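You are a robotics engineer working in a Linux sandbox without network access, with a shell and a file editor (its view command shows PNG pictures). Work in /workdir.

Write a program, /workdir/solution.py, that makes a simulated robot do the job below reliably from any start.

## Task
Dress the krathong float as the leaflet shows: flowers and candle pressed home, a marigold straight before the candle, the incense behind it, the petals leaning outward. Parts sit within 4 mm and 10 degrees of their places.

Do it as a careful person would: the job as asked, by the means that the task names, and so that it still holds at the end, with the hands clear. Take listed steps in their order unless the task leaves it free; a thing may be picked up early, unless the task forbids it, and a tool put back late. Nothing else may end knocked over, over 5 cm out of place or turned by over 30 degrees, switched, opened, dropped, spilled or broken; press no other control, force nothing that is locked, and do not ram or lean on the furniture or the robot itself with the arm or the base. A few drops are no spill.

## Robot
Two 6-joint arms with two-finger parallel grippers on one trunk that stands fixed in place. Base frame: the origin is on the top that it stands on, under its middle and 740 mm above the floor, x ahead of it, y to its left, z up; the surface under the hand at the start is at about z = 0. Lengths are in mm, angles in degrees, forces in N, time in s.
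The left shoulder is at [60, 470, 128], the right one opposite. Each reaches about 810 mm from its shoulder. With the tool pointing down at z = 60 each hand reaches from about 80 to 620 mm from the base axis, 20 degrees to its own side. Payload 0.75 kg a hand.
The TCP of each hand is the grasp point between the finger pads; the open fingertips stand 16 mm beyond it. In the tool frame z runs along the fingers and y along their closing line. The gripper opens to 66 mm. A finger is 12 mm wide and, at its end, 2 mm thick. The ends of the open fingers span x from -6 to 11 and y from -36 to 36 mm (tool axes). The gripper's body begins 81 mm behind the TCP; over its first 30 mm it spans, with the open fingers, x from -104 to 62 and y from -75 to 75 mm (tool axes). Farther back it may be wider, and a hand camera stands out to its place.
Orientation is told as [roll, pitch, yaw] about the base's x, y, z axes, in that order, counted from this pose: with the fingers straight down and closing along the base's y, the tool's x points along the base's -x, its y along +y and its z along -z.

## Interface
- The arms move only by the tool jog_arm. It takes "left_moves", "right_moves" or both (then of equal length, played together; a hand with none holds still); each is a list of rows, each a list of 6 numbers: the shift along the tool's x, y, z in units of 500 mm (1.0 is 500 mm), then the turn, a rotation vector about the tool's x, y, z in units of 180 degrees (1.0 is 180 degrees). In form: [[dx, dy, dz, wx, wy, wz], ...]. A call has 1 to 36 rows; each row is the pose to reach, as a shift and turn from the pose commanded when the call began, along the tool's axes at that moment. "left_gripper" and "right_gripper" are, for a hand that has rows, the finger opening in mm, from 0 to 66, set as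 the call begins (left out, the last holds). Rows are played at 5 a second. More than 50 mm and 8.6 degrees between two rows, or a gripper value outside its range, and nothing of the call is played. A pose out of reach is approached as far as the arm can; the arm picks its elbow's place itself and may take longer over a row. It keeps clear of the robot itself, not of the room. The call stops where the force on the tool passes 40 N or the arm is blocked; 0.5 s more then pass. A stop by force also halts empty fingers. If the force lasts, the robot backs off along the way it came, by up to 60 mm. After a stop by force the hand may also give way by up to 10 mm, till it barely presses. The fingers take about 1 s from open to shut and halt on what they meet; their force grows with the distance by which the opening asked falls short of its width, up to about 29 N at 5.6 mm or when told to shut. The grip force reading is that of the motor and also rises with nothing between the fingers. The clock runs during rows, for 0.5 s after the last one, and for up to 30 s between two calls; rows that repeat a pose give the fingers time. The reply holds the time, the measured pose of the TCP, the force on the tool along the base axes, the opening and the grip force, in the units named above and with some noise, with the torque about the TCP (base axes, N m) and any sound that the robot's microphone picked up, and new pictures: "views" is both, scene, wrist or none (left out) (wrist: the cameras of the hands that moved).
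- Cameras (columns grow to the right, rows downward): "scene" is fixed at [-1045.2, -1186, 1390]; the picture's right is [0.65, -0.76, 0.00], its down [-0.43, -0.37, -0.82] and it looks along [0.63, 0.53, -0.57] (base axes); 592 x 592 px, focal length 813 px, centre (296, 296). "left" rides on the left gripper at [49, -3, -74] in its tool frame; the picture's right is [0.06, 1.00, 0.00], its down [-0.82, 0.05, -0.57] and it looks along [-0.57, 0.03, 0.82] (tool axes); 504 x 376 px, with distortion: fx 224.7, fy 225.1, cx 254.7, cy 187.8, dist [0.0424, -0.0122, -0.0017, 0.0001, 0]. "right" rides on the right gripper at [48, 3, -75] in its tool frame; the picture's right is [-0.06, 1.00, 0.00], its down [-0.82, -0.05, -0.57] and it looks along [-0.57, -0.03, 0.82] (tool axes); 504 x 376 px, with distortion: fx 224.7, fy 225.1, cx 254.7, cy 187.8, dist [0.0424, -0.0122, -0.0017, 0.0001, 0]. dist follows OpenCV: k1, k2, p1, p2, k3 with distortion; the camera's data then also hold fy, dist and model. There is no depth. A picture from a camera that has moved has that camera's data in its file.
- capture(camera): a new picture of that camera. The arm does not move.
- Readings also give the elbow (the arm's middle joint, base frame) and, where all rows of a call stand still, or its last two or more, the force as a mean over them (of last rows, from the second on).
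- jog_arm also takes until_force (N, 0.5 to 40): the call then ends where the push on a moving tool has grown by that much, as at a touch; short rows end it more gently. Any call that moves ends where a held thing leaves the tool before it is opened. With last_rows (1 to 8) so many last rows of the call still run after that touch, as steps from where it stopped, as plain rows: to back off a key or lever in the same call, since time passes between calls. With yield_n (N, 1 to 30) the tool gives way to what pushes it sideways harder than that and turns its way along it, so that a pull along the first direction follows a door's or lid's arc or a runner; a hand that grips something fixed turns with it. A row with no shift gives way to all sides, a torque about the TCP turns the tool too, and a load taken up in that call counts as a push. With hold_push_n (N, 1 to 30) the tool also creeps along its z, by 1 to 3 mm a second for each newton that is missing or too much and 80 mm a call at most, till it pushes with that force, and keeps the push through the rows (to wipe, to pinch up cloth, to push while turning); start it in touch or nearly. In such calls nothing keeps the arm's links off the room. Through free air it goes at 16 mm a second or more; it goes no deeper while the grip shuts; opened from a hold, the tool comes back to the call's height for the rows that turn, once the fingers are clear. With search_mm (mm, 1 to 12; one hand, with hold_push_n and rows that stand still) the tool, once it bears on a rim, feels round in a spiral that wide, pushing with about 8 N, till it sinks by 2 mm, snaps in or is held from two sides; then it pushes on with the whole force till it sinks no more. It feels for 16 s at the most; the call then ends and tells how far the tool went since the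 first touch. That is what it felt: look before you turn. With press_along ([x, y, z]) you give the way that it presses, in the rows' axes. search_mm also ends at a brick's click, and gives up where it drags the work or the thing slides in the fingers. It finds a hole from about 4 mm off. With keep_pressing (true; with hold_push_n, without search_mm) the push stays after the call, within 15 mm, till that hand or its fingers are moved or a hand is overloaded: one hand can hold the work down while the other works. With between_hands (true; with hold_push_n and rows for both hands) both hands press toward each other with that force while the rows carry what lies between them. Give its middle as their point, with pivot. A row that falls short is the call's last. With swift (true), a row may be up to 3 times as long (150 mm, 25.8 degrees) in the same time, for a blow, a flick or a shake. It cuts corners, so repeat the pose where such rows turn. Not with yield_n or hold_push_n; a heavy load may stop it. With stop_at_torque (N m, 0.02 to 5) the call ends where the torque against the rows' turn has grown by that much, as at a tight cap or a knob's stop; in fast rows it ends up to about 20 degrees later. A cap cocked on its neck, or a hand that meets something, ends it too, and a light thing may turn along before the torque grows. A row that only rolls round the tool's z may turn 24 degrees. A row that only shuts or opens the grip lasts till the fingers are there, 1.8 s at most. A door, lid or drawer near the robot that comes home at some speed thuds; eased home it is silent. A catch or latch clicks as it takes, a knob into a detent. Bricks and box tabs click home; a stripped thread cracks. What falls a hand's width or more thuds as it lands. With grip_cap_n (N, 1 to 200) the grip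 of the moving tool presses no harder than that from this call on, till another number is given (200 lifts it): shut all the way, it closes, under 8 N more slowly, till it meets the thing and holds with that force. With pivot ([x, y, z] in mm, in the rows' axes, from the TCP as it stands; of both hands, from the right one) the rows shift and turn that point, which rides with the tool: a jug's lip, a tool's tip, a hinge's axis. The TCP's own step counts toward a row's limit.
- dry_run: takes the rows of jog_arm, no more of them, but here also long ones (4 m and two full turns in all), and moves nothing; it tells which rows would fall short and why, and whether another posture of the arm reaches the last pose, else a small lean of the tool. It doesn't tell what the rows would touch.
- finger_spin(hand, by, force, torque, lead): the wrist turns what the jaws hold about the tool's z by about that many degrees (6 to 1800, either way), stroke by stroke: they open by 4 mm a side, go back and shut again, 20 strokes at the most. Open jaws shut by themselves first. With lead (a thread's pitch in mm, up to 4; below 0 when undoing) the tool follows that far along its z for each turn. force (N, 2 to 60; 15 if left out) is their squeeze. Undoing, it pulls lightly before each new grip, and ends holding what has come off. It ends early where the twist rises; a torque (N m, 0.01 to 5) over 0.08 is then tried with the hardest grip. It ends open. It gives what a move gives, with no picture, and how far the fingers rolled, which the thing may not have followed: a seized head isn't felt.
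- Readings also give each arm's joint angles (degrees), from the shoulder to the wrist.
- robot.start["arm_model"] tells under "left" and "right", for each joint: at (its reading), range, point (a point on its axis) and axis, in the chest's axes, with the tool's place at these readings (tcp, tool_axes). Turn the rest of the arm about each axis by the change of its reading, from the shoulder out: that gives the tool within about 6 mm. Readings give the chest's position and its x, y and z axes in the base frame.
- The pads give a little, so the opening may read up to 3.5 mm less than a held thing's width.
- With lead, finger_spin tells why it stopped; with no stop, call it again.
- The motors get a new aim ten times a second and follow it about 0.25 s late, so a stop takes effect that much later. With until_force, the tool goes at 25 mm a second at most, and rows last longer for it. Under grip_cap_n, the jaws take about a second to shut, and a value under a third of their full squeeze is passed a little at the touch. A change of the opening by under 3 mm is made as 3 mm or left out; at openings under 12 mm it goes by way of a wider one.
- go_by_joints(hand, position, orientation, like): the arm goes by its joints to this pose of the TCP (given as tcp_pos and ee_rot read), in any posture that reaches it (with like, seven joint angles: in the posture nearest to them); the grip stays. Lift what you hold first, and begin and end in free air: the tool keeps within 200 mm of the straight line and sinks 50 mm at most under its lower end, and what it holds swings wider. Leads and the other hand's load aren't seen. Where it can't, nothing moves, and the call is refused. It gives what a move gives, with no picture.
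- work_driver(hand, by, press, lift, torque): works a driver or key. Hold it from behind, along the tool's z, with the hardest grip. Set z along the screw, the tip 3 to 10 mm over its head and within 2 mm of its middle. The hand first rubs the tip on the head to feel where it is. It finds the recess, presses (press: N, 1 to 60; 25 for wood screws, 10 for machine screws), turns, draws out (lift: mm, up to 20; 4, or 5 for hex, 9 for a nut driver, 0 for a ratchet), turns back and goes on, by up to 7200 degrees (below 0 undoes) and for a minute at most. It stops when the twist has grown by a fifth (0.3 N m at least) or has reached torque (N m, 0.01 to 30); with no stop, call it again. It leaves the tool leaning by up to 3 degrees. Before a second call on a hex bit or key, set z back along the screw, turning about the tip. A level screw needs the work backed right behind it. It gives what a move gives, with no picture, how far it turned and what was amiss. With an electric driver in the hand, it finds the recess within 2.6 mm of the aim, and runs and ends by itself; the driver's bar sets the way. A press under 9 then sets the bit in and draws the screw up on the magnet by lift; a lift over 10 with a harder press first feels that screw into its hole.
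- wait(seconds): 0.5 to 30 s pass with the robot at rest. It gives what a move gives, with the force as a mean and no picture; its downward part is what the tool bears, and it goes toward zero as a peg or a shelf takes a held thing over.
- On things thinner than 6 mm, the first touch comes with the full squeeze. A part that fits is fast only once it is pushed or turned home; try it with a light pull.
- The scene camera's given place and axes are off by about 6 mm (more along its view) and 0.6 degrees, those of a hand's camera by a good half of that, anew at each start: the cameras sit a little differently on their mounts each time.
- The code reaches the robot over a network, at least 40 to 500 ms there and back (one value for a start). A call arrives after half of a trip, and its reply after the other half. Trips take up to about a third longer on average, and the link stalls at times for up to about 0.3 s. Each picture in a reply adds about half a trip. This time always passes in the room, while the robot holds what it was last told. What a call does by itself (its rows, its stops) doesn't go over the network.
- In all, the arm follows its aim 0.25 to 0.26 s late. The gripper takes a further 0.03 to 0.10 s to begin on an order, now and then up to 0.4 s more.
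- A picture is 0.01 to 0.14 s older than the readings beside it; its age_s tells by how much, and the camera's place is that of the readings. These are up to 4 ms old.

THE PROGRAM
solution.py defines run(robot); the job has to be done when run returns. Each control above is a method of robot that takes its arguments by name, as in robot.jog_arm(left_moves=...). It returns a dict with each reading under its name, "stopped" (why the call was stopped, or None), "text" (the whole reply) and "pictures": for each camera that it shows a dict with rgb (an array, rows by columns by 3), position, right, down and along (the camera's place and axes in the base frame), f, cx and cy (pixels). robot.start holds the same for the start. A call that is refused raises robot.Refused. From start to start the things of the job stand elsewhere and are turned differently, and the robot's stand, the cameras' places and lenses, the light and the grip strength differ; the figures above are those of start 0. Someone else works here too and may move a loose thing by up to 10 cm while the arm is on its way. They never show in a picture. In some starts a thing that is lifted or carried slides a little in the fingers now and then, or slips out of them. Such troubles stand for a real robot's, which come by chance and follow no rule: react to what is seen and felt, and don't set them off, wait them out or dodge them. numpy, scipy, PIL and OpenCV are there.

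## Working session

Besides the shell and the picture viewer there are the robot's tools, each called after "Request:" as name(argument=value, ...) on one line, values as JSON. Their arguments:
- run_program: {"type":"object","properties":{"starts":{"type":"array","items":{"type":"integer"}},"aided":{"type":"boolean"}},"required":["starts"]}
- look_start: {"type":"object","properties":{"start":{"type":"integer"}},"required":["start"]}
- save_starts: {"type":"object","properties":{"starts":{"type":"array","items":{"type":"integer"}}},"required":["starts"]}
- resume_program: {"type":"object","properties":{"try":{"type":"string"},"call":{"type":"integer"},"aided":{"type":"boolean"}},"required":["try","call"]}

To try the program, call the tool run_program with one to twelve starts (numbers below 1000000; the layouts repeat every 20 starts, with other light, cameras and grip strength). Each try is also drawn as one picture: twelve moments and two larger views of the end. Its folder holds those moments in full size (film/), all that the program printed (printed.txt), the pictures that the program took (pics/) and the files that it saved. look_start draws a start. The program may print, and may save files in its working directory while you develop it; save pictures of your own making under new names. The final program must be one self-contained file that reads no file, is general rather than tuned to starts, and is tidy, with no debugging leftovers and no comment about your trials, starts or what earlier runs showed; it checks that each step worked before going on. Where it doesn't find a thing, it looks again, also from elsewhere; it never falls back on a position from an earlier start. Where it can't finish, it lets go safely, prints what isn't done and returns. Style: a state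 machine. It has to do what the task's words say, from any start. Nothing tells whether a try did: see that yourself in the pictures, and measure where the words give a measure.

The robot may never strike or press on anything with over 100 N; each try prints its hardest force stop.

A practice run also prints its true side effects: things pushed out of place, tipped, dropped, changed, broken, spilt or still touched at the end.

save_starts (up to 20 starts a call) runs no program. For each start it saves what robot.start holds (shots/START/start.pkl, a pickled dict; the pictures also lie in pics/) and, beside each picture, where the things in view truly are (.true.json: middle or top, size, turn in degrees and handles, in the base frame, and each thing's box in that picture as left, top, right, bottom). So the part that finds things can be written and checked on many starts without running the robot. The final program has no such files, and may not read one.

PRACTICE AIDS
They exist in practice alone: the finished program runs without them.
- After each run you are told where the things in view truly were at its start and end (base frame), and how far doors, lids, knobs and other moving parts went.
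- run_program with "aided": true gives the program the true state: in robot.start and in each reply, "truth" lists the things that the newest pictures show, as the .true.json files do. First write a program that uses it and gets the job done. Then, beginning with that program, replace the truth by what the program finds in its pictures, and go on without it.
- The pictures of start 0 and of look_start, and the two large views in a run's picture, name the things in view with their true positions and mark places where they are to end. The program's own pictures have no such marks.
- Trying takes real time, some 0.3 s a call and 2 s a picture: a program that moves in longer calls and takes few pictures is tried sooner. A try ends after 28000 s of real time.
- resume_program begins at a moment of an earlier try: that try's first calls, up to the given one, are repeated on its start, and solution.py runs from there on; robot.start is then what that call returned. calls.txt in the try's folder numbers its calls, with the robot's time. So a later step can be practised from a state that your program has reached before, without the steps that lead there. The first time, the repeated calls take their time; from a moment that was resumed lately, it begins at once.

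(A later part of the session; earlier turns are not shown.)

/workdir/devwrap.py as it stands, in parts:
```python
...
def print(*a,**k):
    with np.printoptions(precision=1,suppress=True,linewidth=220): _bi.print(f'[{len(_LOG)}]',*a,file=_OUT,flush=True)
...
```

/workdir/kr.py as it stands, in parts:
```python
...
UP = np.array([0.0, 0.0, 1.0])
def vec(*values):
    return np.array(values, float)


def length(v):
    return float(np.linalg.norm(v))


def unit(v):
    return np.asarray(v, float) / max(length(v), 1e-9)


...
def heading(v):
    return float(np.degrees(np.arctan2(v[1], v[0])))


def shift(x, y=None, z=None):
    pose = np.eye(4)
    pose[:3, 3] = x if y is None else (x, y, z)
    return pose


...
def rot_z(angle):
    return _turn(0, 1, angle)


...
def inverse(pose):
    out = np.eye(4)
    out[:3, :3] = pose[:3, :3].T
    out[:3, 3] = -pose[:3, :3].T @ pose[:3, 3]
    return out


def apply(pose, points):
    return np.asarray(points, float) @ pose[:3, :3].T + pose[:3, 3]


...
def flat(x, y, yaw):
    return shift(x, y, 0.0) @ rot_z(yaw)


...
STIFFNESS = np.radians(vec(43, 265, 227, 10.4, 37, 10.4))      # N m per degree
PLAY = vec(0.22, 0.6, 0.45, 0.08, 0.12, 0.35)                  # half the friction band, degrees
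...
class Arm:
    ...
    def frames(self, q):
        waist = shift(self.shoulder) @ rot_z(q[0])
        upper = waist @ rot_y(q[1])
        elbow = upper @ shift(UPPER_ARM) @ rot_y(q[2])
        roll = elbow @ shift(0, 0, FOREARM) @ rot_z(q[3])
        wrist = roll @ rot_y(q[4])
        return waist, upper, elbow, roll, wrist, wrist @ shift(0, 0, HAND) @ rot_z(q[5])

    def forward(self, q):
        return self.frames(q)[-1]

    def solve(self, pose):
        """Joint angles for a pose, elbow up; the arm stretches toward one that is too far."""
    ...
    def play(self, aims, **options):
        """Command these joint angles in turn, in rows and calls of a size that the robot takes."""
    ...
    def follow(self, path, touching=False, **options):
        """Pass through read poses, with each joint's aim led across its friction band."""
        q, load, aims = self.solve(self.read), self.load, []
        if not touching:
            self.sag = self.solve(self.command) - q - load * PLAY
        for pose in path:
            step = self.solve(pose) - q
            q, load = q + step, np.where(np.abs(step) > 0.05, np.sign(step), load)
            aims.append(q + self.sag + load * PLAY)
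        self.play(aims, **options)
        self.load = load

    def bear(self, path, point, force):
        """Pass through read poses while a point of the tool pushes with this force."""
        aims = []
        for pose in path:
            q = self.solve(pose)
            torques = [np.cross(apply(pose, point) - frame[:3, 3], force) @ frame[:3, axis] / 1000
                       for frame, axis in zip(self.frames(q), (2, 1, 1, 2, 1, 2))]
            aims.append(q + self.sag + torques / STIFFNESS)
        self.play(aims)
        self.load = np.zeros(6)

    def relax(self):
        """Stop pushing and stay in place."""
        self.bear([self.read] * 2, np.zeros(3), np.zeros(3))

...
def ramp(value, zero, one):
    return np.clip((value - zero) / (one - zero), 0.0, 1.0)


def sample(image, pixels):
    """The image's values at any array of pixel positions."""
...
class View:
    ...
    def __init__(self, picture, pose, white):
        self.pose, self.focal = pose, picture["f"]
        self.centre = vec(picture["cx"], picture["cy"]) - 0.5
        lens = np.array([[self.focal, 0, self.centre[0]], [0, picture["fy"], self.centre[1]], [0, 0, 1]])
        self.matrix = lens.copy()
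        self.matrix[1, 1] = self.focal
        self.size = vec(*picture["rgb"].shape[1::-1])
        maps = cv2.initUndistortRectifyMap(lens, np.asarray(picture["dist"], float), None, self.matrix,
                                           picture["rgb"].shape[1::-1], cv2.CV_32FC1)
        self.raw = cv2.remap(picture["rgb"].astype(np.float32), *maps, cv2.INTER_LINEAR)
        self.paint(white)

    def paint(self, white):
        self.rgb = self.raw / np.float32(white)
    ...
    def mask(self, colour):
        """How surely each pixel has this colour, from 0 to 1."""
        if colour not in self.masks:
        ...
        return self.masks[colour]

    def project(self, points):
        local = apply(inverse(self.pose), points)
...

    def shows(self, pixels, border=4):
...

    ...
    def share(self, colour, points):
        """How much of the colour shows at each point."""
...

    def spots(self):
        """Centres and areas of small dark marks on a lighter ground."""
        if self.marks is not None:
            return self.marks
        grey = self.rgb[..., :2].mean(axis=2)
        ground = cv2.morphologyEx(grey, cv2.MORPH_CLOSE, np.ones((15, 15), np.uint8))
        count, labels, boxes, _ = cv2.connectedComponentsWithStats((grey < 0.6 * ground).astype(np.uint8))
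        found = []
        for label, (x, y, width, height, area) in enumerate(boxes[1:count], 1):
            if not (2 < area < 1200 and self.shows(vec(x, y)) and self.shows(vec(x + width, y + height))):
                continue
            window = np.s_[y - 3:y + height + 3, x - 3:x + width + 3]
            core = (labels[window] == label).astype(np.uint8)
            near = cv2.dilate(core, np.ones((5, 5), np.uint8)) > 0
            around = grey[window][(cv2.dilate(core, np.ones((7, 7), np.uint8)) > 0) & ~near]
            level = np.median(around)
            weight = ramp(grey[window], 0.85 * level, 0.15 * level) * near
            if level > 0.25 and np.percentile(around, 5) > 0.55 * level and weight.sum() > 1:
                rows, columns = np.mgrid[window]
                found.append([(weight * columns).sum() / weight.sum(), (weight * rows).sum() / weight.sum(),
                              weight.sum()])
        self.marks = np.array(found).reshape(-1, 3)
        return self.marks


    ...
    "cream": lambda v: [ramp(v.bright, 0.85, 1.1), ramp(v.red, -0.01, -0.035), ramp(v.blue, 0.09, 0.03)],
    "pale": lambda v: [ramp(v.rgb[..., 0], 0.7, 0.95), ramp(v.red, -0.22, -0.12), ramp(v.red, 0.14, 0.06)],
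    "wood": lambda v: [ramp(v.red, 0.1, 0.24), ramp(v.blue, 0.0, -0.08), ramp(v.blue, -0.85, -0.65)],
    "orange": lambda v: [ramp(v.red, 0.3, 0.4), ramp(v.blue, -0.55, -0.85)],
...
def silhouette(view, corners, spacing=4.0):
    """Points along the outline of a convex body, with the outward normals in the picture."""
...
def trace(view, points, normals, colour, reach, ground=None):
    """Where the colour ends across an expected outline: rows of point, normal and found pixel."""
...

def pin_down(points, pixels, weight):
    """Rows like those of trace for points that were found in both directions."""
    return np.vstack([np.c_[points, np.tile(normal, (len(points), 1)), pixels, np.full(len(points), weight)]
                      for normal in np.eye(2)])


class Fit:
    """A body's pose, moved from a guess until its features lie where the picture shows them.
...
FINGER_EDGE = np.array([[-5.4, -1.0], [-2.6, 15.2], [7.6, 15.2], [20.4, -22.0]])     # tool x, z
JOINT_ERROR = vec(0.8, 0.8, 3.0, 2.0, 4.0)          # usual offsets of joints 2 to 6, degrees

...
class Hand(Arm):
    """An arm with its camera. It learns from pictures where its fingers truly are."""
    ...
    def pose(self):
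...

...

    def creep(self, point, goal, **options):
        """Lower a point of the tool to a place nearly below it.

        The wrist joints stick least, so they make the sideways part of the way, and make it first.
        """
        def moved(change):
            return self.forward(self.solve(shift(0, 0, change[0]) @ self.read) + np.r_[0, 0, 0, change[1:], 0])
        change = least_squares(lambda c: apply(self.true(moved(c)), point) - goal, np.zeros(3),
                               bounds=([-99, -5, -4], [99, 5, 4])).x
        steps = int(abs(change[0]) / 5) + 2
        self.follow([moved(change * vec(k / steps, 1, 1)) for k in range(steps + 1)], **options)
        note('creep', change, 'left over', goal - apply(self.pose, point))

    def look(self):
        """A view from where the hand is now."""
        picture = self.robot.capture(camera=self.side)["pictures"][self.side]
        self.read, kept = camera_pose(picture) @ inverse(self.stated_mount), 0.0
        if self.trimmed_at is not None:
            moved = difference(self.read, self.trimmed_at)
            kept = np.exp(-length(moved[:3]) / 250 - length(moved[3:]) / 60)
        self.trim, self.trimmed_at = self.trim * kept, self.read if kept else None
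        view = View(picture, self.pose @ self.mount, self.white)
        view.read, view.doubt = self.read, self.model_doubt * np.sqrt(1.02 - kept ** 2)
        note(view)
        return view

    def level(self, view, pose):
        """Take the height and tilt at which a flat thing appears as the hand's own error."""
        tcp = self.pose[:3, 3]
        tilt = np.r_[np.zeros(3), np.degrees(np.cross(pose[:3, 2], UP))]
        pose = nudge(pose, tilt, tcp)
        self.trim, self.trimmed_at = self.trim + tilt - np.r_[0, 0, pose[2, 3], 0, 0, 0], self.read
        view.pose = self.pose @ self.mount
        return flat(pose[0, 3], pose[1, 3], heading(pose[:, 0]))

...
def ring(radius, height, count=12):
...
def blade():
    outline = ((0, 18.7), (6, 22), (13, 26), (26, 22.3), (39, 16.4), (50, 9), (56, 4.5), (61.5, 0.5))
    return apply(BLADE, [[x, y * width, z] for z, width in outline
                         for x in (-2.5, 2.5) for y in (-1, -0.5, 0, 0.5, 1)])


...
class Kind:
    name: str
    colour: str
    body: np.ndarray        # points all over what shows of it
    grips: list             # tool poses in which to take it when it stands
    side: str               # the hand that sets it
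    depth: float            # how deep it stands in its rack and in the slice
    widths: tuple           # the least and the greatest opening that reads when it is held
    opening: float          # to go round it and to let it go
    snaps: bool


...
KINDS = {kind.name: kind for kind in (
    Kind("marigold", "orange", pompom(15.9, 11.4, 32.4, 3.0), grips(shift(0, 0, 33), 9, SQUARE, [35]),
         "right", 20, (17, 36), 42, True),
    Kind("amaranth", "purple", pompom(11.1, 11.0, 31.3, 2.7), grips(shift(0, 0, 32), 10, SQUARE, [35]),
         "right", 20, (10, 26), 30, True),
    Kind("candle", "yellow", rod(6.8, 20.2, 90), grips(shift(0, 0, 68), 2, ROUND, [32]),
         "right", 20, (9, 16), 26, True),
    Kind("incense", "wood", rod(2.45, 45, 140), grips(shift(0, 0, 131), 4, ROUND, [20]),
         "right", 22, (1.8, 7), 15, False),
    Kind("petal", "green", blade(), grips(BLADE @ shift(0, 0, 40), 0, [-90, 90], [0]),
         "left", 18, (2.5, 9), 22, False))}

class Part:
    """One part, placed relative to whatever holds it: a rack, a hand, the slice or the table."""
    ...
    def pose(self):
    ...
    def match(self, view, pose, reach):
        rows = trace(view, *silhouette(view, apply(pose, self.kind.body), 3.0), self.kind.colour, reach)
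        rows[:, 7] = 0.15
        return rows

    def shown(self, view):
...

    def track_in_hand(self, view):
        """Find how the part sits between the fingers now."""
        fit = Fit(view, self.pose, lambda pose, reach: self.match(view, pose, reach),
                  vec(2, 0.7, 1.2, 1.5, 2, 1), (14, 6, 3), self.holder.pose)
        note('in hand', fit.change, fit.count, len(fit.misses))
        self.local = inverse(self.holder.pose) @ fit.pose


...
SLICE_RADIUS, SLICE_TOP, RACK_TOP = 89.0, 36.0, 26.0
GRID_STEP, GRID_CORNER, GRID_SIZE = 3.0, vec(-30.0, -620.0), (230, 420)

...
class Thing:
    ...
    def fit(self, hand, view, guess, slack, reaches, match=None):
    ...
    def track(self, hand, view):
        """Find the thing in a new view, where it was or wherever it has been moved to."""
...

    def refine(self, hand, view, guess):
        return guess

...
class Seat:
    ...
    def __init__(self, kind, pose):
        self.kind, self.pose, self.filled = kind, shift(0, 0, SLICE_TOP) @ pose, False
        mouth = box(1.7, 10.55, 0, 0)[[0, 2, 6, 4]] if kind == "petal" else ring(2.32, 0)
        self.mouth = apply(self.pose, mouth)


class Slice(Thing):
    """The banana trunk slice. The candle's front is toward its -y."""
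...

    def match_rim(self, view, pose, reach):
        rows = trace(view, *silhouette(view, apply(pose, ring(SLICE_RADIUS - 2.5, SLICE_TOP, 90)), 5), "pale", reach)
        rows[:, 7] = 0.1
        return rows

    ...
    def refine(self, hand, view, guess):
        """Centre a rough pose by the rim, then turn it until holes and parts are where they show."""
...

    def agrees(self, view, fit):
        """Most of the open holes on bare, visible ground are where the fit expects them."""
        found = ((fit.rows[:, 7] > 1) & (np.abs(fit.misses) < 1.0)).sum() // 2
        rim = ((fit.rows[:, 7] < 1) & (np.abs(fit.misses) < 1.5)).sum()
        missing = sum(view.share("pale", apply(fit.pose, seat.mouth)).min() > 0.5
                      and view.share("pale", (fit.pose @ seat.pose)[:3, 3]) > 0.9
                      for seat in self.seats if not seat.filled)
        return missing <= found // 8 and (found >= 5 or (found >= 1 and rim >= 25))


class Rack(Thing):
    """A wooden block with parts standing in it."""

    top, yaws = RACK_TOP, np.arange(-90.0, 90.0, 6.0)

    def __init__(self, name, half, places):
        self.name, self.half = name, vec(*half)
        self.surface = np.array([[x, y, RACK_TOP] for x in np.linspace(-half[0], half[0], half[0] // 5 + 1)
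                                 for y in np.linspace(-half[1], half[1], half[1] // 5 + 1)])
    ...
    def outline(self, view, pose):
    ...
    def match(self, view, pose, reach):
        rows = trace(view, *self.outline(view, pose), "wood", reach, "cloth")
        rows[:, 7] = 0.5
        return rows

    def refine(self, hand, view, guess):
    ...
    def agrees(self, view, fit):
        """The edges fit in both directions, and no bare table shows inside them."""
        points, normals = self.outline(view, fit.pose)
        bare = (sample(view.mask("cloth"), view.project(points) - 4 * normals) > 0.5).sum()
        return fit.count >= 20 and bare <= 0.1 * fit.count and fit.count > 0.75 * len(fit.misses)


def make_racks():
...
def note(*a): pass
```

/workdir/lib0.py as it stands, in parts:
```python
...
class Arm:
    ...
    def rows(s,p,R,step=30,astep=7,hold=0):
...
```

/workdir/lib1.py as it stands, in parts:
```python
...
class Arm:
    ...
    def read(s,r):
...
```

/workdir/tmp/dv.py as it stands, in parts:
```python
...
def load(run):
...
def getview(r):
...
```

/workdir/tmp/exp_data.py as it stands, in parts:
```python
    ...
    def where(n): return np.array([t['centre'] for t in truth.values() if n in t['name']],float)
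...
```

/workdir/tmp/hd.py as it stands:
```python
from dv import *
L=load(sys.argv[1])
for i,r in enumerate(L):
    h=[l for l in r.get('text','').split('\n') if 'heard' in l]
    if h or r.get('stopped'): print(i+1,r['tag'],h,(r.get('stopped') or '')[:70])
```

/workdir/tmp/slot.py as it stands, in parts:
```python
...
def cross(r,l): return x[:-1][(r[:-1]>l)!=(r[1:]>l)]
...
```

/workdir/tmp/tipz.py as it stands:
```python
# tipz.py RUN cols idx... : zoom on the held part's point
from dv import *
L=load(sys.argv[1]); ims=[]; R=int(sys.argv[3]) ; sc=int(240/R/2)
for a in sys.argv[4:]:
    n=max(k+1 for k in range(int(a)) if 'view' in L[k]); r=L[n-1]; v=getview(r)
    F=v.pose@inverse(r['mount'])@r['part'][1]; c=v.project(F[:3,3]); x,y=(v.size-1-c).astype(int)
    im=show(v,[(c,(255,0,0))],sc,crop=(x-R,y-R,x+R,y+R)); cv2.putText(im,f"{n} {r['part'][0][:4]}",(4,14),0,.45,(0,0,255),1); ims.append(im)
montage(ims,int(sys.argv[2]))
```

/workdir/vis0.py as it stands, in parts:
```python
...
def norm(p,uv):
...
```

View /workdir/tmp/a.jpg

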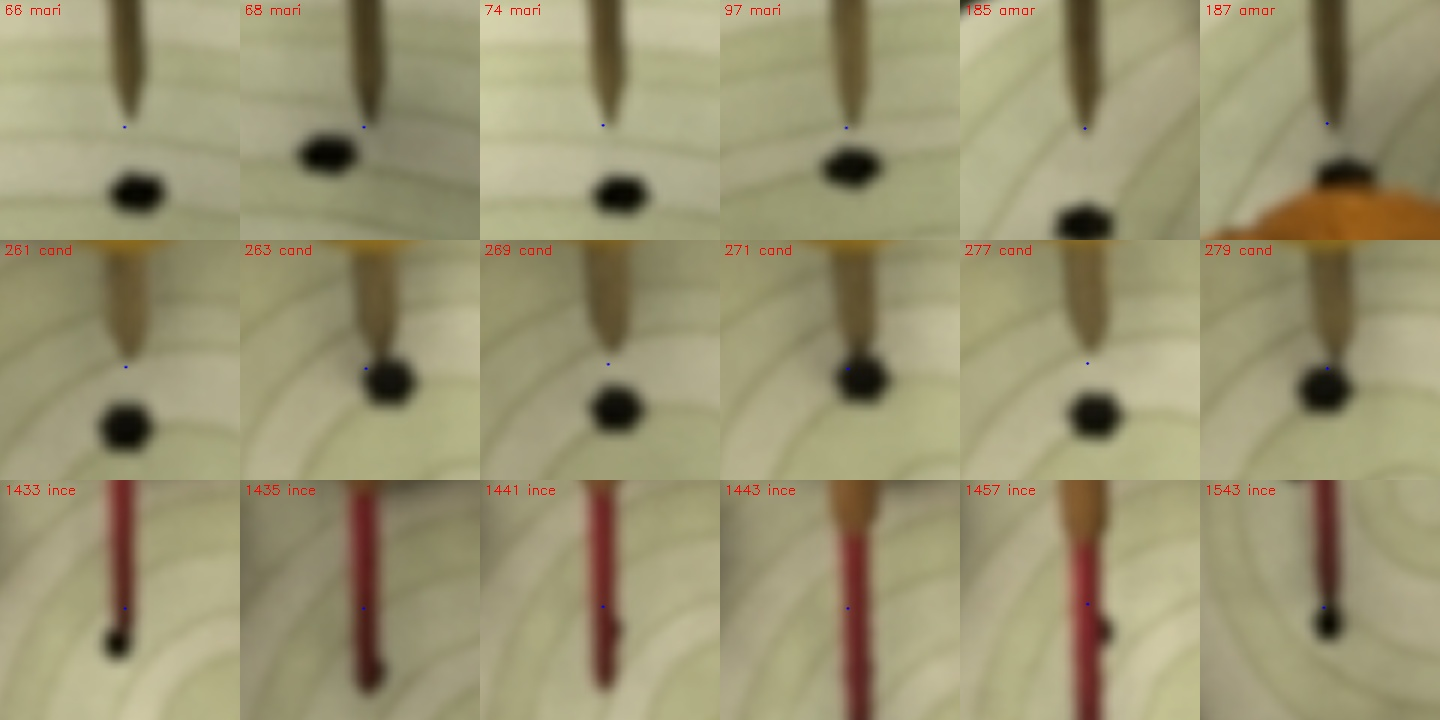

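```bash
cd /workdir/tmp && cat > t4.py <<'E'
from dv import *
L=load('015')
class H:
    def __init__(s,r): s.r=r
    def true(s,read): return read
    def level(s,v,pose):
        F=flat(pose[0,3],pose[1,3],heading(pose[:,0])); v.pose=F@inverse(pose)@v.pose; return F
def slicefit(r):
    v=getview(r); v.read=v.pose@inverse(r['mount']); v.doubt=r['doubt']; S=Slice(); S.pose=r['things'][0]
    for s,f in zip(S.seats,r['filled']): s.filled=f
    return v,S,S.fit(H(r),v,S.pose,3.,(6,3,2))
if __name__=='__main__':
  for n in (64,66,68,72,74,95,97,183,185,187,191,193,211,213,215,259,261,263,267,269,271,277,279,1433,1435,1476,1478,1543):
    r=L[n-1]; v,S,f=slicefit(r); T=v.pose@inverse(r['mount']); tip=apply(inverse(f.pose),(T@r['part'][1])[:3,3])-S.seats[r['seat']].pose[:3,3]
    fw=unit((inverse(f.pose)@T)[:3,2]*[1,1,0]); 
    found=((f.rows[:,7]>1)&(np.abs(f.misses)<1)).sum()//2; rim=((f.rows[:,7]<1)&(np.abs(f.misses)<1.5)).sum()
    miss=[k for k,seat in enumerate(S.seats) if not seat.filled and v.share("pale", apply(f.pose, seat.mouth)).min() > 0.5 and v.share("pale", (f.pose @ seat.pose)[:3, 3]) > 0.9]
    print(n,r['part'][0][:4],'fwd/side/h',np.array([tip@fw,tip@np.cross(UP,fw),tip[2]]),'chg',f.change,'holes',found,'rim',rim,miss,f.doubt[:3].round(2))
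E
python t4.py; grep "creep" ../runs/015_start2/notes.txt | sed -n '2,9p;26,31p' | cut -c1-90
```

```text
64 mari fwd/side/h [ 1.3 -0.4 14. ] chg [ 0.   0.   0.  -0.1 -0.   0. ] holes 5 rim 3 [] [0.2 0.2 0.2]
66 mari fwd/side/h [0.2 0.8 6.3] chg [ 0.2 -0.3 -0.1 -0.1 -0.  -0. ] holes 6 rim 2 [] [0.1 0.2 0.1]
68 mari fwd/side/h [ 3.2 -2.8 -0.1] chg [ 0.1 -0.   0.2 -0.1 -0.  -0. ] holes 6 rim 1 [] [0.1 0.1 0.1]
72 mari fwd/side/h [ 0.5 -0.9 16.1] chg [-0.3  0.2  0.2  0.   0.   0. ] holes 5 rim 2 [] [0.2 0.2 0.2]
74 mari fwd/side/h [0.2 1.2 6.7] chg [ 0.5 -0.1 -0.  -0.1 -0.  -0. ] holes 6 rim 2 [] [0.1 0.2 0.1]
95 mari fwd/side/h [-0.1  0.1 14.7] chg [ 0.4 -0.8 -0.4  0.1  0.1  0.4] holes 5 rim 2 [] [0.2 0.2 0.2]
97 mari fwd/side/h [-0.3  0.3  4.1] chg [0.4 0.  0.1 0.1 0.  0.1] holes 5 rim 2 [] [0.2 0.2 0.1]
183 amar fwd/side/h [ 0.2  1.5 13. ] chg [-1.1 -1.5 -0.4 -0.1  0.1  0.4] holes 4 rim 13 [] [0.2 0.3 0.2]
185 amar fwd/side/h [ 2.6 -0.3  7. ] chg [-0.9 -0.9  0.6 -0.1  0.1  0.5] holes 4 rim 7 [] [0.2 0.2 0.2]
187 amar fwd/side/h [5.9 1.1 0.4] chg [-1.  -1.2  0.5 -0.   0.1  0.5] holes 3 rim 1 [] [0.2 0.2 0.2]
191 amar fwd/side/h [ 1.7  0.3 17.4] chg [-0.4 -0.8  0.3 -0.1  0.   0.4] holes 3 rim 12 [] [0.3 0.3 0.3]
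193 amar fwd/side/h [1.8 1.3 5.6] chg [-0.6 -1.1  0.4 -0.   0.1  0.4] holes 4 rim 8 [] [0.2 0.2 0.2]
211 amar fwd/side/h [ 0.4  3.2 13. ] chg [-0.6 -2.5 -0.4 -0.1  0.1  0.6] holes 4 rim 11 [] [0.3 0.3 0.2]
213 amar fwd/side/h [1.4 3.6 7.7] chg [-0.4 -2.5  0.4  0.   0.1  0.6] holes 4 rim 7 [] [0.2 0.2 0.2]
215 amar fwd/side/h [ 3.9  3.6 -0.2] chg [-0.2 -2.6  0.4 -0.   0.1  0.6] holes 3 rim 1 [] [0.2 0.2 0.2]
259 cand fwd/side/h [ 0.3 -1.4 11.4] chg [ 0.1 -0.3 -0.1  0.   0.  -0. ] holes 1 rim 50 [] [0.5 0.4 0.4]
261 cand fwd/side/h [ 0.6 -0.1  6.4] chg [-0.1 -0.1  0.2 -0.   0.1  0.1] holes 3 rim 50 [] [0.3 0.3 0.2]
263 cand fwd/side/h [0.2 2.  1.6] chg [ 0.1  0.1 -0.   0.   0.  -0. ] holes 2 rim 50 [] [0.3 0.3 0.3]
267 cand fwd/side/h [ 0.   1.1 17.6] chg [-0.3 -0.1 -0.7  0.   0.  -0.1] holes 1 rim 52 [] [0.5 0.5 0.5]
269 cand fwd/side/h [-0.4  0.6  5.8] chg [ 0.6  0.1  0.5 -0.   0.1  0. ] holes 3 rim 51 [] [0.3 0.3 0.3]
271 cand fwd/side/h [-1.3  1.2  1.2] chg [ 1.  -0.7  0.2 -0.   0.1 -1. ] holes 2 rim 46 [] [0.4 0.3 0.3]
277 cand fwd/side/h [0.  0.4 6.2] chg [-0.   0.4  0.2 -0.   0.   0.2] holes 2 rim 47 [] [0.4 0.3 0.3]
279 cand fwd/side/h [ 0.6 -0.2  1.1] chg [ 0.4 -0.9 -0.1  0.  -0.1 -0.3] holes 3 rim 50 [] [0.3 0.3 0.2]
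1433 ince fwd/side/h [ 1.6 -1.1  7.2] chg [-0.5 -0.7 -0.1 -0.   0.  -0.9] holes 1 rim 60 [] [0.6 0.8 0.5]
1435 ince fwd/side/h [7.5 0.4 0.3] chg [ 0.  -0.   0.  -0.  -0.  -0.1] holes 1 rim 69 [] [0.7 1.  0.6]
1476 ince fwd/side/h [ 1.9 -2.5  6.6] chg [-0.1 -0.4 -0.2 -0.   0.  -0.2] holes 1 rim 42 [] [0.9 1.1 0.5]
1478 ince fwd/side/h [ 8.  -0.6 -0.2] chg [ 0.4  0.1  0.1 -0.  -0.   0.2] holes 1 rim 69 [] [0.8 1.  0.6]
1543 ince fwd/side/h [0.5 0.3 3.9] chg [-0.   0.   0.3 -0.  -0.   0.4] holes 2 rim 52 [] [0.8 0.6 0.4]
[65] creep [-8.2 -0.3  0.3] left over [ 0.4 -0.1 -1. ]
[67] creep [-15.2  -0.3  -0.1] left over [-3.3 -3.2 -8.7]
[73] creep [-10.8   0.    0.2] left over [ 0.5 -0.1 -1.5]
[75] creep [-15.4  -0.4  -0.2] left over [-0.7 -0.3  1.3]
[76] creep [-12.7   0.   -0. ] left over [-0.5 -1.4 -4.1]
[88] creep [-19.7   0.2   0.1] left over [-0.7 -0.3  0.9]
[96] creep [-9.6 -0.   0.1] left over [ 0.1 -0.6  0.9]
[98] creep [-13.2  -0.1   0.2] left over [-1.1  0.7  0.3]
[192] creep [-12.   -0.1   0.3] left over [ 0.7 -1.2 -1. ]
[194] creep [-14.5  -0.6   0.4] left over [ 0.5  0.9 -0.3]
[195] creep [-14.3  -0.3   0. ] left over [ 0.3 -0.5 -4.6]
[204] creep [-19.   -0.3   0.5] left over [ 0.  -0.2 -1.8]
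[212] creep [-7.9 -0.3  0.2] left over [-0.3 -1.4 -3.1]
[214] creep [-16.8   0.    0.4] left over [-2.7 -1.9 -9. ]
```

```bash
cd /workdir/tmp && python ov.py 015 3 1 - 1671 1573 1599 1663 1605 1543; grep "^\[\(156[0-9]\|157[0-9]\|163[0-9]\|164[0-9]\|167[0-9]\)\]" ../runs/015_start2/notes.txt | grep "hand\|width\|rack\|creep" | cut -c1-120
```

```text
(752, 1512, 3)
[1563] petal rack [260.8 278. ] -11.7 trim [-1.  -0.5 -0.1] n 45 doubt [1.31, 2.22, 1.74, 0.57, 0.65, 0.33]
[1565] creep [-19.1   0.2   0.3] left over [-0.7 -0.5 -0.5]
[1566] width 4.9 [-0.   1.5 -1.5  0.7  0.1  0.3]
[1568] in hand [-2.2 -0.1 -0.2  0.7 -0.3 -0.3] 33 40
[1571] in hand [-0.4 -0.3  0.4 -0.4 -0.6 -0. ] 43 50
[1573] in hand [-0.1 -0.1  0.2 -0.4 -0.1  0. ] 33 47
[1574] creep [-6.4  0.   0.1] left over [ 0.2 -0.1 -0.5]
[1575] slice not tracked
[1575] in hand [ 0.  -0.   0.1 -0.3  0.   0.1] 24 34
[1576] creep [-13.8   0.1   0.1] left over [-1.2 -0.3 -8.5]
[1630] creep [-15.6   0.   -0. ] left over [ 0.6  1.8 -5.1]
[1636] petal rack [261.7 278. ] -12.1 trim [ 0.1  0.4 -0.2] n 76 doubt [1.17, 1.6, 1.01, 0.45, 0.52, 0.47]
[1638] creep [-18.9   0.4  -0.2] left over [-0.7  0.8  0.9]
[1639] width 4.6 [ 0.9 -0.  -2.  -0.2 -0.3 -0.3]
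[1641] in hand [-0.8  0.3 -0.   0.1 -0.3  0.2] 19 28
[1643] in hand [-0.6  0.2  0.1  0.  -0.2  0.1] 35 37
[1645] slice not tracked
[1645] in hand [-0.1 -0.1  0.1  0.1 -0.  -0.1] 21 29
[1646] creep [-8.1 -0.1  0.3] left over [ 0.  -1.3  0. ]
[1647] in hand [ 0.  -0.   0.1 -0.  -0.  -0. ] 20 26
[1648] creep [-14.3  -0.   -0.3] left over [ 0.8  0.2 -7.2]
[1671] rack not tracked
[1673] creep [-24.8  -0.6   1.4] left over [-2.6  4.7 -7.5]
```

View /workdir/tmp/a.jpg

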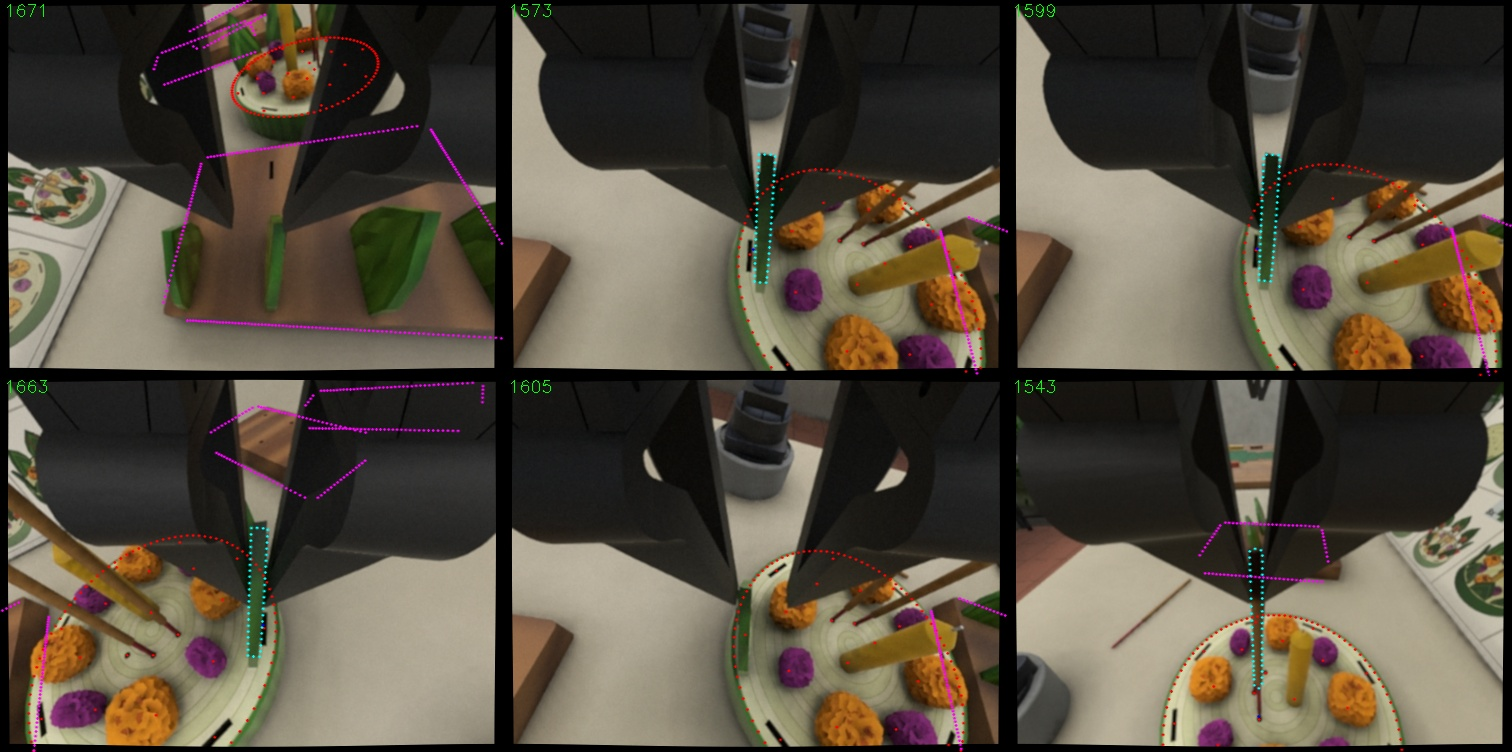

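```bash
cd /workdir
cat > tmp/ed.py <<'E'
def sub(f,a,b):
    f='/workdir/src/'+f; s=open(f).read(); assert s.count(a)==1,(f,a,s.count(a)); open(f,'w').write(s.replace(a,b))
def between(f,a,b,new):
    f='/workdir/src/'+f; s=open(f).read(); i=s.index(a); j=s.index(b,i) if b else len(s); open(f,'w').write(s[:i]+new+s[j:])
E
cd tmp && python - <<'E'
from ed import *
f='c_vision.py'
sub(f,'''        self.paint(white)

    def paint''','''        self.cover = []     # bodies close before the camera: the fingers and what they hold
        self.paint(white)

    def paint''')
sub(f,'''    def spots(self):''','''    def free_of(self, bodies):
        """A mask of what neither these convex bodies nor the hand hide."""
        free = np.ones(self.raw.shape[:2], np.float32)
        for body in self.cover + bodies:
            pixels = self.project(body)
            if np.abs(pixels).max() < 5000:
                cv2.fillConvexPoly(free, cv2.convexHull(np.round(pixels).astype(np.int32)), 0.0)
        return cv2.erode(free, np.ones((5, 5), np.uint8))

    def spots(self):''')
sub(f,'''    "pale": lambda v: [ramp(v.rgb[..., 0], 0.7, 0.95), ramp(v.red, -0.22, -0.12), ramp(v.red, 0.14, 0.06)],
''','''    "pale": lambda v: [ramp(v.rgb[..., 0], 0.4, 0.55), ramp(v.red, -0.22, -0.12), ramp(v.red, 0.14, 0.06)],
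''')
sub(f,'''def pin_down(''','''def trace_shade(view, points, normals, reach, hues):
    """Like trace, where pale ground meets a darker mark whose red lies between two bounds."""
    steps = np.arange(-reach - 3.0, reach + 3.1, 0.5)
    lines = view.project(points)[:, None] + normals[:, None] * steps[:, None]
    level, hue = sample(view.rgb[..., 0].copy(), lines), sample(view.red, lines)[:, 9:-3]
    fall = level[:, :-4] - level[:, 4:]
    before, here, after = fall[:, 3:-5], fall[:, 4:-4], fall[:, 5:-3]
    edges = ((here >= before) & (here > after) & (level[:, 8:-4] < 0.78 * level[:, 1:-11])
             & (sample(view.mask("pale"), lines)[:, 1:-11] > 0.5) & (hue > hues[0]) & (hue < hues[1]))
    at = (np.arange(len(points)), np.where(edges, np.abs(steps[6:-6]), np.inf).argmin(axis=1))
    finer = 0.25 * (after[at] - before[at]) / np.maximum(2 * here[at] - before[at] - after[at], 1e-6)
    found = lines[:, 6:-6][at] + normals * finer[:, None]
    return np.c_[points, normals, found, np.ones(len(points))][edges[at]]


def trace_pin(view, pose, start, radius, channels):
    """Follow a thin pin from this far above its point to where it ends; return that pixel."""
    point, shaft = view.project(apply(pose, [[0, 0, 0], [0, 0, start]]))
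    along = unit(point - shaft)
    across = along[::-1] * vec(1, -1)
    steps, sides = np.arange(0, length(point - shaft) + 24, 0.5), np.arange(-18, 18.1, 0.5)
    strip = sample(view.rgb, shaft + steps[:, None, None] * along + sides[:, None] * across) @ np.float32(channels)
    strip = cv2.GaussianBlur(strip, (0, 0), 1.0)
    gap = int(2 * radius * view.focal / length(pose[:3, 3] - view.pose[:3, 3])) + 5
    ridge = np.zeros_like(strip)
    ridge[:, gap:-gap] = strip[:, gap:-gap] - np.maximum(strip[:, :-2 * gap], strip[:, 2 * gap:])
    column, heights, middles = int(ridge[:10].sum(axis=0).argmax()), [], []
    for row in ridge:
        column += int(row[max(column - 1, 0):column + 2].argmax()) - min(column, 1)
        if len(heights) >= 10 and row[column] < 0.5 * np.median(heights[-16:]):
            break
        window = slice(max(column - gap, 0), column + gap + 1)
        weight = np.maximum(row[window] - 0.3 * row[column], 1e-6)
        heights.append(row[column])
        middles.append(weight @ sides[window] / weight.sum())
    count = len(heights)
    if not 14 < count < len(ridge) or np.median(heights) < 0.12:
        return None
    line = np.polyfit(steps[:count - 3], middles[:-3], 1)
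    if np.std(np.polyval(line, steps[:count - 3]) - middles[:-3]) > 0.6:
        return None
    end = steps[count] - 0.25
    return shaft + end * along + np.polyval(line, end) * across


def pin_down(''')

f='d_hand.py'
sub(f,'''JOINT_ERROR =''','''FINGER = np.array([[2 + x * half, y, z] for z, half, thick in ((16, 5.5, 2), (-30, 19.5, 17))
                   for x in (-1, 1) for y in (0, thick)])
JOINT_ERROR =''')
sub(f,'''        note(view)
''','''        view.cover = [apply(self.pose, (FINGER + vec(0, self.width / 2, 0)) * vec(1, side, 1)) for side in (-1, 1)]
        if self.part:
            view.cover.append(apply(self.part.pose, self.part.kind.body))
        note(view)
''')
sub(f,'''        view.pose = self.pose @ self.mount
        return flat''','''        moved = self.pose @ self.mount @ inverse(view.pose)
        view.pose, view.cover = moved @ view.pose, [apply(moved, body) for body in view.cover]
        return flat''')
between(f,'    def creep(','    def look(','''    def creep(self, point, goal, **options):
        """Lower a point of the tool to a place nearly below it.

        Only the shoulder and the wrist move, since the other joints stick too much for small steps;
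        the wrist makes its part of the way first.
        """
        def moved(change):
            return self.forward(self.solve(self.read) + vec(0, change[0], 0, change[1], change[2], 0))

        def miss(change):
            return (apply(self.true(moved(change)), point) - goal) * vec(1, 1, 0.2)
        change = least_squares(miss, vec(0.1, 0, 0), bounds=([0, -5, -4], [5, 5, 4])).x
        change[0] *= change[0] > 0.12
        steps = int(change[0] / 0.4) + 2
        self.follow([moved(change * vec(k / steps, 1, 1)) for k in range(steps + 1)], **options)
        note('creep', change, 'left over', goal - apply(self.pose, point))

''')
f='b_arm.py'
sub(f,'''        for pose in path:
            step = self.solve(pose) - q
''','''        load = load * (np.abs([self.solve(pose) - q for pose in path]).max(axis=0) > 0.01)
        for pose in path:
            step = self.solve(pose) - q
''')
between(f,'    def bear(','    def relax(','''    def bear(self, path, point, force, bias=0.0):
        """Pass through read poses while a point of the tool pushes with this force."""
        aims = []
        for pose in path:
            q = self.solve(pose)
            torques = [np.cross(apply(pose, point) - frame[:3, 3], force) @ frame[:3, axis] / 1000
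                       for frame, axis in zip(self.frames(q), (2, 1, 1, 2, 1, 2))]
            aims.append(q + self.sag + torques / STIFFNESS + np.sign(torques) * PLAY * (0, 1, 0, 0, 0, 0) + bias)
        self.play(aims)
        self.load = np.zeros(6)

''')

f='e_parts.py'
sub(f,'outline = ((0, 18.7), (6, 22), (13, 26)','outline = ((-4, 22), (5, 24), (13, 26)')
sub(f,'''    snaps: bool
''','''    squeeze: float          # the grip's force
    snaps: bool
    pin: tuple              # where its pin shows above the point, its radius, and the colour weights that find it
''')
sub(f,'"right", 20, (17, 36), 42, True)','"right", 20, (17, 36), 42, 20, True, (9, 1.4, (0, -1, 0)))')
sub(f,'"right", 20, (10, 26), 30, True)','"right", 20, (10, 26), 30, 14, True, (11, 1.4, (0, -1, 0)))')
sub(f,'"right", 20, (9, 16), 26, True)','"right", 20, (9, 16), 26, 20, True, (10, 1.8, (0, -1, 0)))')
sub(f,'"right", 22, (1.8, 7), 15, False)','"right", 22, (1.8, 7), 15, 28, False, (30, 1.5, (1, -1, 0)))')
sub(f,'"left", 18, (2.5, 9), 22, False)','"left", 18, (2.5, 9), 26, 20, False, ())')
between(f,'    def track_in_hand','\n\n\n','''    def track_in_hand(self, view, spread):
        """Find how the part sits between the fingers, starting from how it was gripped."""
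        hand, kind = self.holder, self.kind
        guess = hand.pose @ self.gripped
        frame = shift(hand.pose[:3, 3]) @ rot_z(heading(view.pose[:, 2]))
        fit = Fit(view, guess, lambda pose, reach: self.match(view, pose, reach), spread, (14, 6, 3), frame)
        point = trace_pin(view, fit.pose, *kind.pin) if kind.pin else None
        if point is not None:
            fit = Fit(view, guess, lambda pose, reach: np.vstack([
                self.match(view, pose, reach), pin_down(pose[None, :3, 3], [point], 6.0)]), spread, (20, 6, 3), frame)
        note('in hand', fit.change, fit.count, len(fit.misses), point is not None)
        self.local = inverse(hand.pose) @ fit.pose
        return fit''')

f='f_things.py'
between(f,'    def match_rim','    def refine(self, hand, view, guess):\n        """Centre','''    def in_sight(self, view, pose, points):
        """Which of these points show, past the hand and the parts that stand in the slice."""
        free = view.free_of([apply(pose @ seat.home, KINDS[seat.kind].body) for seat in self.seats if seat.filled])
        pixels = view.project(points)
        return view.shows(pixels, 10) & (sample(free, pixels) > 0.5)

    def rim(self, view, pose):
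        points, normals = silhouette(view, apply(pose, ring(SLICE_RADIUS - 2.5, SLICE_TOP, 90)), 5)
        shown = self.in_sight(view, pose, points)
        return points[shown], normals[shown]

    def slot_edges(self, view, pose):
        edges = [np.hstack(silhouette(view, apply(pose, seat.mouth), 2.0)) for seat in self.seats
                 if seat.kind == "petal" and not seat.filled and view.shows(view.project(apply(pose, seat.mouth))).any()]
        edges = np.vstack(edges + [np.zeros((0, 5))])
        edges = edges[self.in_sight(view, pose, edges[:, :3])]
        return edges[:, :3], -edges[:, 3:]

    def match_rim(self, view, pose, reach):
        return weighted(trace_shade(view, *self.rim(view, pose), reach, (-9, -0.08)), RIM_WEIGHT)

    def match_holes(self, view, pose, reach):
        points, pixels, spots = [], [], view.spots()
        for seat in self.seats if len(spots) else []:
            mouth = view.project(apply(pose, seat.mouth))
            if seat.filled or seat.kind == "petal" or not view.shows(mouth).all():
                continue
            middle, area = (pose @ seat.pose)[:3, 3], cv2.contourArea(mouth.astype(np.float32))
            misses = np.linalg.norm(spots[:, :2] - view.project(middle), axis=1)
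            misses[np.abs(spots[:, 2] - area) > 0.3 * area + 5] = np.inf
            if misses.min() < reach:
                points.append(middle)
                pixels.append(spots[misses.argmin(), :2])
        return pin_down(np.reshape(points, (-1, 3)), np.reshape(pixels, (-1, 2)), HOLE_WEIGHT)

    def match(self, view, pose, reach):
        slots = weighted(trace_shade(view, *self.slot_edges(view, pose), reach, (-0.3, 0.3)), SLOT_WEIGHT)
        return np.vstack([self.match_holes(view, pose, reach), self.match_rim(view, pose, reach), slots])

''')
between(f,'    def agrees(self, view, fit):\n        """Most of the open','class Rack','''    def agrees(self, view, fit):
        """The rim and the open holes and slots are where the fit expects to see them."""
        rim, slots, holes = (((fit.rows[:, 7] == weight) & (np.abs(fit.misses) < 1.3)).sum()
                             for weight in (RIM_WEIGHT, SLOT_WEIGHT, HOLE_WEIGHT))
        middles = apply(fit.pose, [seat.pose[:3, 3] for seat in self.seats])
        wanted = self.in_sight(view, fit.pose, middles) & [not seat.filled for seat in self.seats]
        around = sample(cv2.dilate(view.bright, np.ones((11, 11), np.uint8)), view.project(middles))
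        dark = sample(cv2.erode(view.bright, np.ones((3, 3), np.uint8)), view.project(middles)) < 0.72 * around
        note('agree', rim, len(self.rim(view, fit.pose)[0]), slots, holes // 2, wanted.sum(), (wanted & ~dark).sum())
        return (rim >= 0.5 * len(self.rim(view, fit.pose)[0]) and rim + slots + 5 * holes >= 35
                and (wanted & ~dark).sum() <= wanted.sum() // 5)


''')
sub(f,'GRID_STEP, GRID_CORNER,','RIM_WEIGHT, SLOT_WEIGHT, HOLE_WEIGHT = 0.15, 0.4, 10.0\nGRID_STEP, GRID_CORNER,')
sub(f,'''        self.mouth = apply(self.pose, mouth)
''','''        self.mouth, self.home = apply(self.pose, mouth), self.pose @ shift(0, 0, -KINDS[kind].depth)
''')
sub(f,'''        rows = trace(view, *self.outline(view, pose), "wood", reach, "cloth")
        rows[:, 7] = 0.5
        return rows
''','''        edges = weighted(trace(view, *self.outline(view, pose), "wood", reach, "cloth"), 0.5)
        return np.vstack([edges] + [part.match(view, pose @ part.local, reach) for part in self.parts
                                    if part.holder is self and self.pose is not None and reach < 25])
''')
sub(f,'''        return fit.count >= 20 and bare <= 0.1 * fit.count and fit.count > 0.75 * len(fit.misses)
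''','''        misses = np.abs(fit.misses[fit.rows[:, 7] == 0.5])
        count = (misses < 1.5).sum()
        note('agree', count, len(misses), bare, fit.count, len(fit.misses))
        return count >= 15 and bare <= 0.1 * count and count > 0.7 * len(misses)
''')
sub('e_parts.py','''        rows = trace(view, *silhouette(view, apply(pose, self.kind.body), 3.0), self.kind.colour, reach)
        rows[:, 7] = 0.15
        return rows
''','''        return weighted(trace(view, *silhouette(view, apply(pose, self.kind.body), 3.0), self.kind.colour, reach), 0.12)
''')
sub('c_vision.py','''def pin_down(''','''def weighted(rows, weight):
    rows[:, 7] = weight
    return rows


def pin_down(''')
E
cd .. && python build.py dev && cd tmp && cat > rp.py <<'E'
# offline replay of one logged view
from dv import *
import kr
def setup(r):
    """hand, view, slice, racks as they were when the picture was taken"""
    h=Hand.__new__(Hand); v=getview(r); h.mount=r['mount']; h.width=r['width']; h.trim=np.zeros(6); h.read=v.read=v.pose@inverse(h.mount); v.doubt=r['doubt']
    h.model=lambda read,o: read; h.offsets=None; h.part=None
    v.cover=[apply(h.pose,(FINGER+vec(0,h.width/2,0))*vec(1,s,1)) for s in(-1,1)]
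    if 'part' in r: h.part=Part(r['part'][0],h,r['part'][1]); h.part.gripped=r.get('gripped',r['part'][1]); v.cover.append(apply(h.part.pose,h.part.kind.body))
    S=Slice(); S.pose=r['things'][0]; Rs=make_racks()
    for s,f in zip(S.seats,r['filled']): s.filled=f
    for R,F in zip(Rs,r['things'][1:]): R.pose=F
    for p,t in zip([p for R in Rs for p in R.parts],r.get('racked',[True]*20)):
        if not t: p.holder=None
    return h,v,S,Rs
def talk(on=True): kr.note=(lambda *a: print('   ',*a)) if on else (lambda *a: None)
E
cat > t5.py <<'E'
from rp import *
import time
L=load('015'); out=[]; kr.note=lambda *a: out.append(a); bad=0; t=time.time(); n=0
for i,r in enumerate(L):
    if 'view' not in r or 330<i<1400 or not any(k in r['tag'] for k in('align','carry','release')): continue
    h,v,S,Rs=setup(r); out.clear(); ok=S.track(h,v); n+=1; a=[x for x in out if x[0]=='agree']
    msg=''
    if h.part:
        l=h.part.local.copy(); f=h.part.track_in_hand(v,vec(2,.8,.7,1.5,2.5,.5)); msg=(h.part.kind.name[:4],out[-1][1:],) 
        if out[-1][-1] or not h.part.kind.pin: msg=''
    if not ok or len(a)>1 or msg: print(i+1,r['tag'][:5],ok,[tuple(int(y) for y in x[1:]) for x in a][:2],msg and (msg[0],msg[1][1:]))
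print(n,(time.time()-t)/n)
talk(); h,v,S,Rs=setup(L[1670]); print(Rs[2].track(h,v))
E
python t5.py
```

```text
105 relea True [(1, 3, 68, 0, 7, 4), (3, 3, 140, 2, 5, 0)] 
191 align True [(13, 15, 97, 3, 7, 0)] ('amar', (16, 20, False))
239 align True [(87, 87, 178, 1, 8, 0)] ('amar', (8, 15, False))
257 carry True [(46, 47, 76, 1, 3, 0)] ('cand', (63, 68, False))
303 align True [(43, 44, 115, 2, 4, 0)] ('cand', (57, 65, False))
1407 align False [(4, 2, 15, 1, 2, 0), (2, 5, 12, 1, 2, 0)] ('cand', (67, 79, False))
1411 align True [(1, 1, 49, 0, 0, 0)] ('cand', (62, 88, False))
1443 align True [(69, 69, 116, 0, 5, 0)] ('ince', (53, 58, False))
1447 align True [(64, 64, 123, 0, 5, 0)] ('ince', (55, 57, False))
1451 align True [(68, 68, 115, 0, 5, 0)] ('ince', (54, 57, False))
1455 align True [(63, 63, 113, 0, 5, 0)] ('ince', (57, 61, False))
1457 align True [(67, 67, 122, 0, 5, 0)] ('ince', (56, 61, False))
1476 align True [(67, 68, 130, 0, 6, 0)] ('ince', (36, 49, False))
1478 align True [(68, 68, 129, 0, 6, 0)] ('ince', (32, 45, False))
1482 align True [(65, 65, 125, 0, 6, 0)] ('ince', (39, 48, False))
1484 align True [(66, 68, 130, 0, 6, 0)] ('ince', (33, 46, False))
1486 align True [(67, 68, 127, 0, 5, 0)] ('ince', (41, 43, False))
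145 0.03924723658068427
    agree 15 15 0 110 128
    petal rack [260.6 278.1] -11.1 trim [-1.3 -0.1 -0.1] n 110 doubt [0.5, 0.43, 0.38, 0.26, 0.37, 0.31]
True
```

```bash
cd /workdir/tmp && python tipz.py 015 6 40 191 239 257 303 1447 1476
```

```text
(240, 1440, 3)
```

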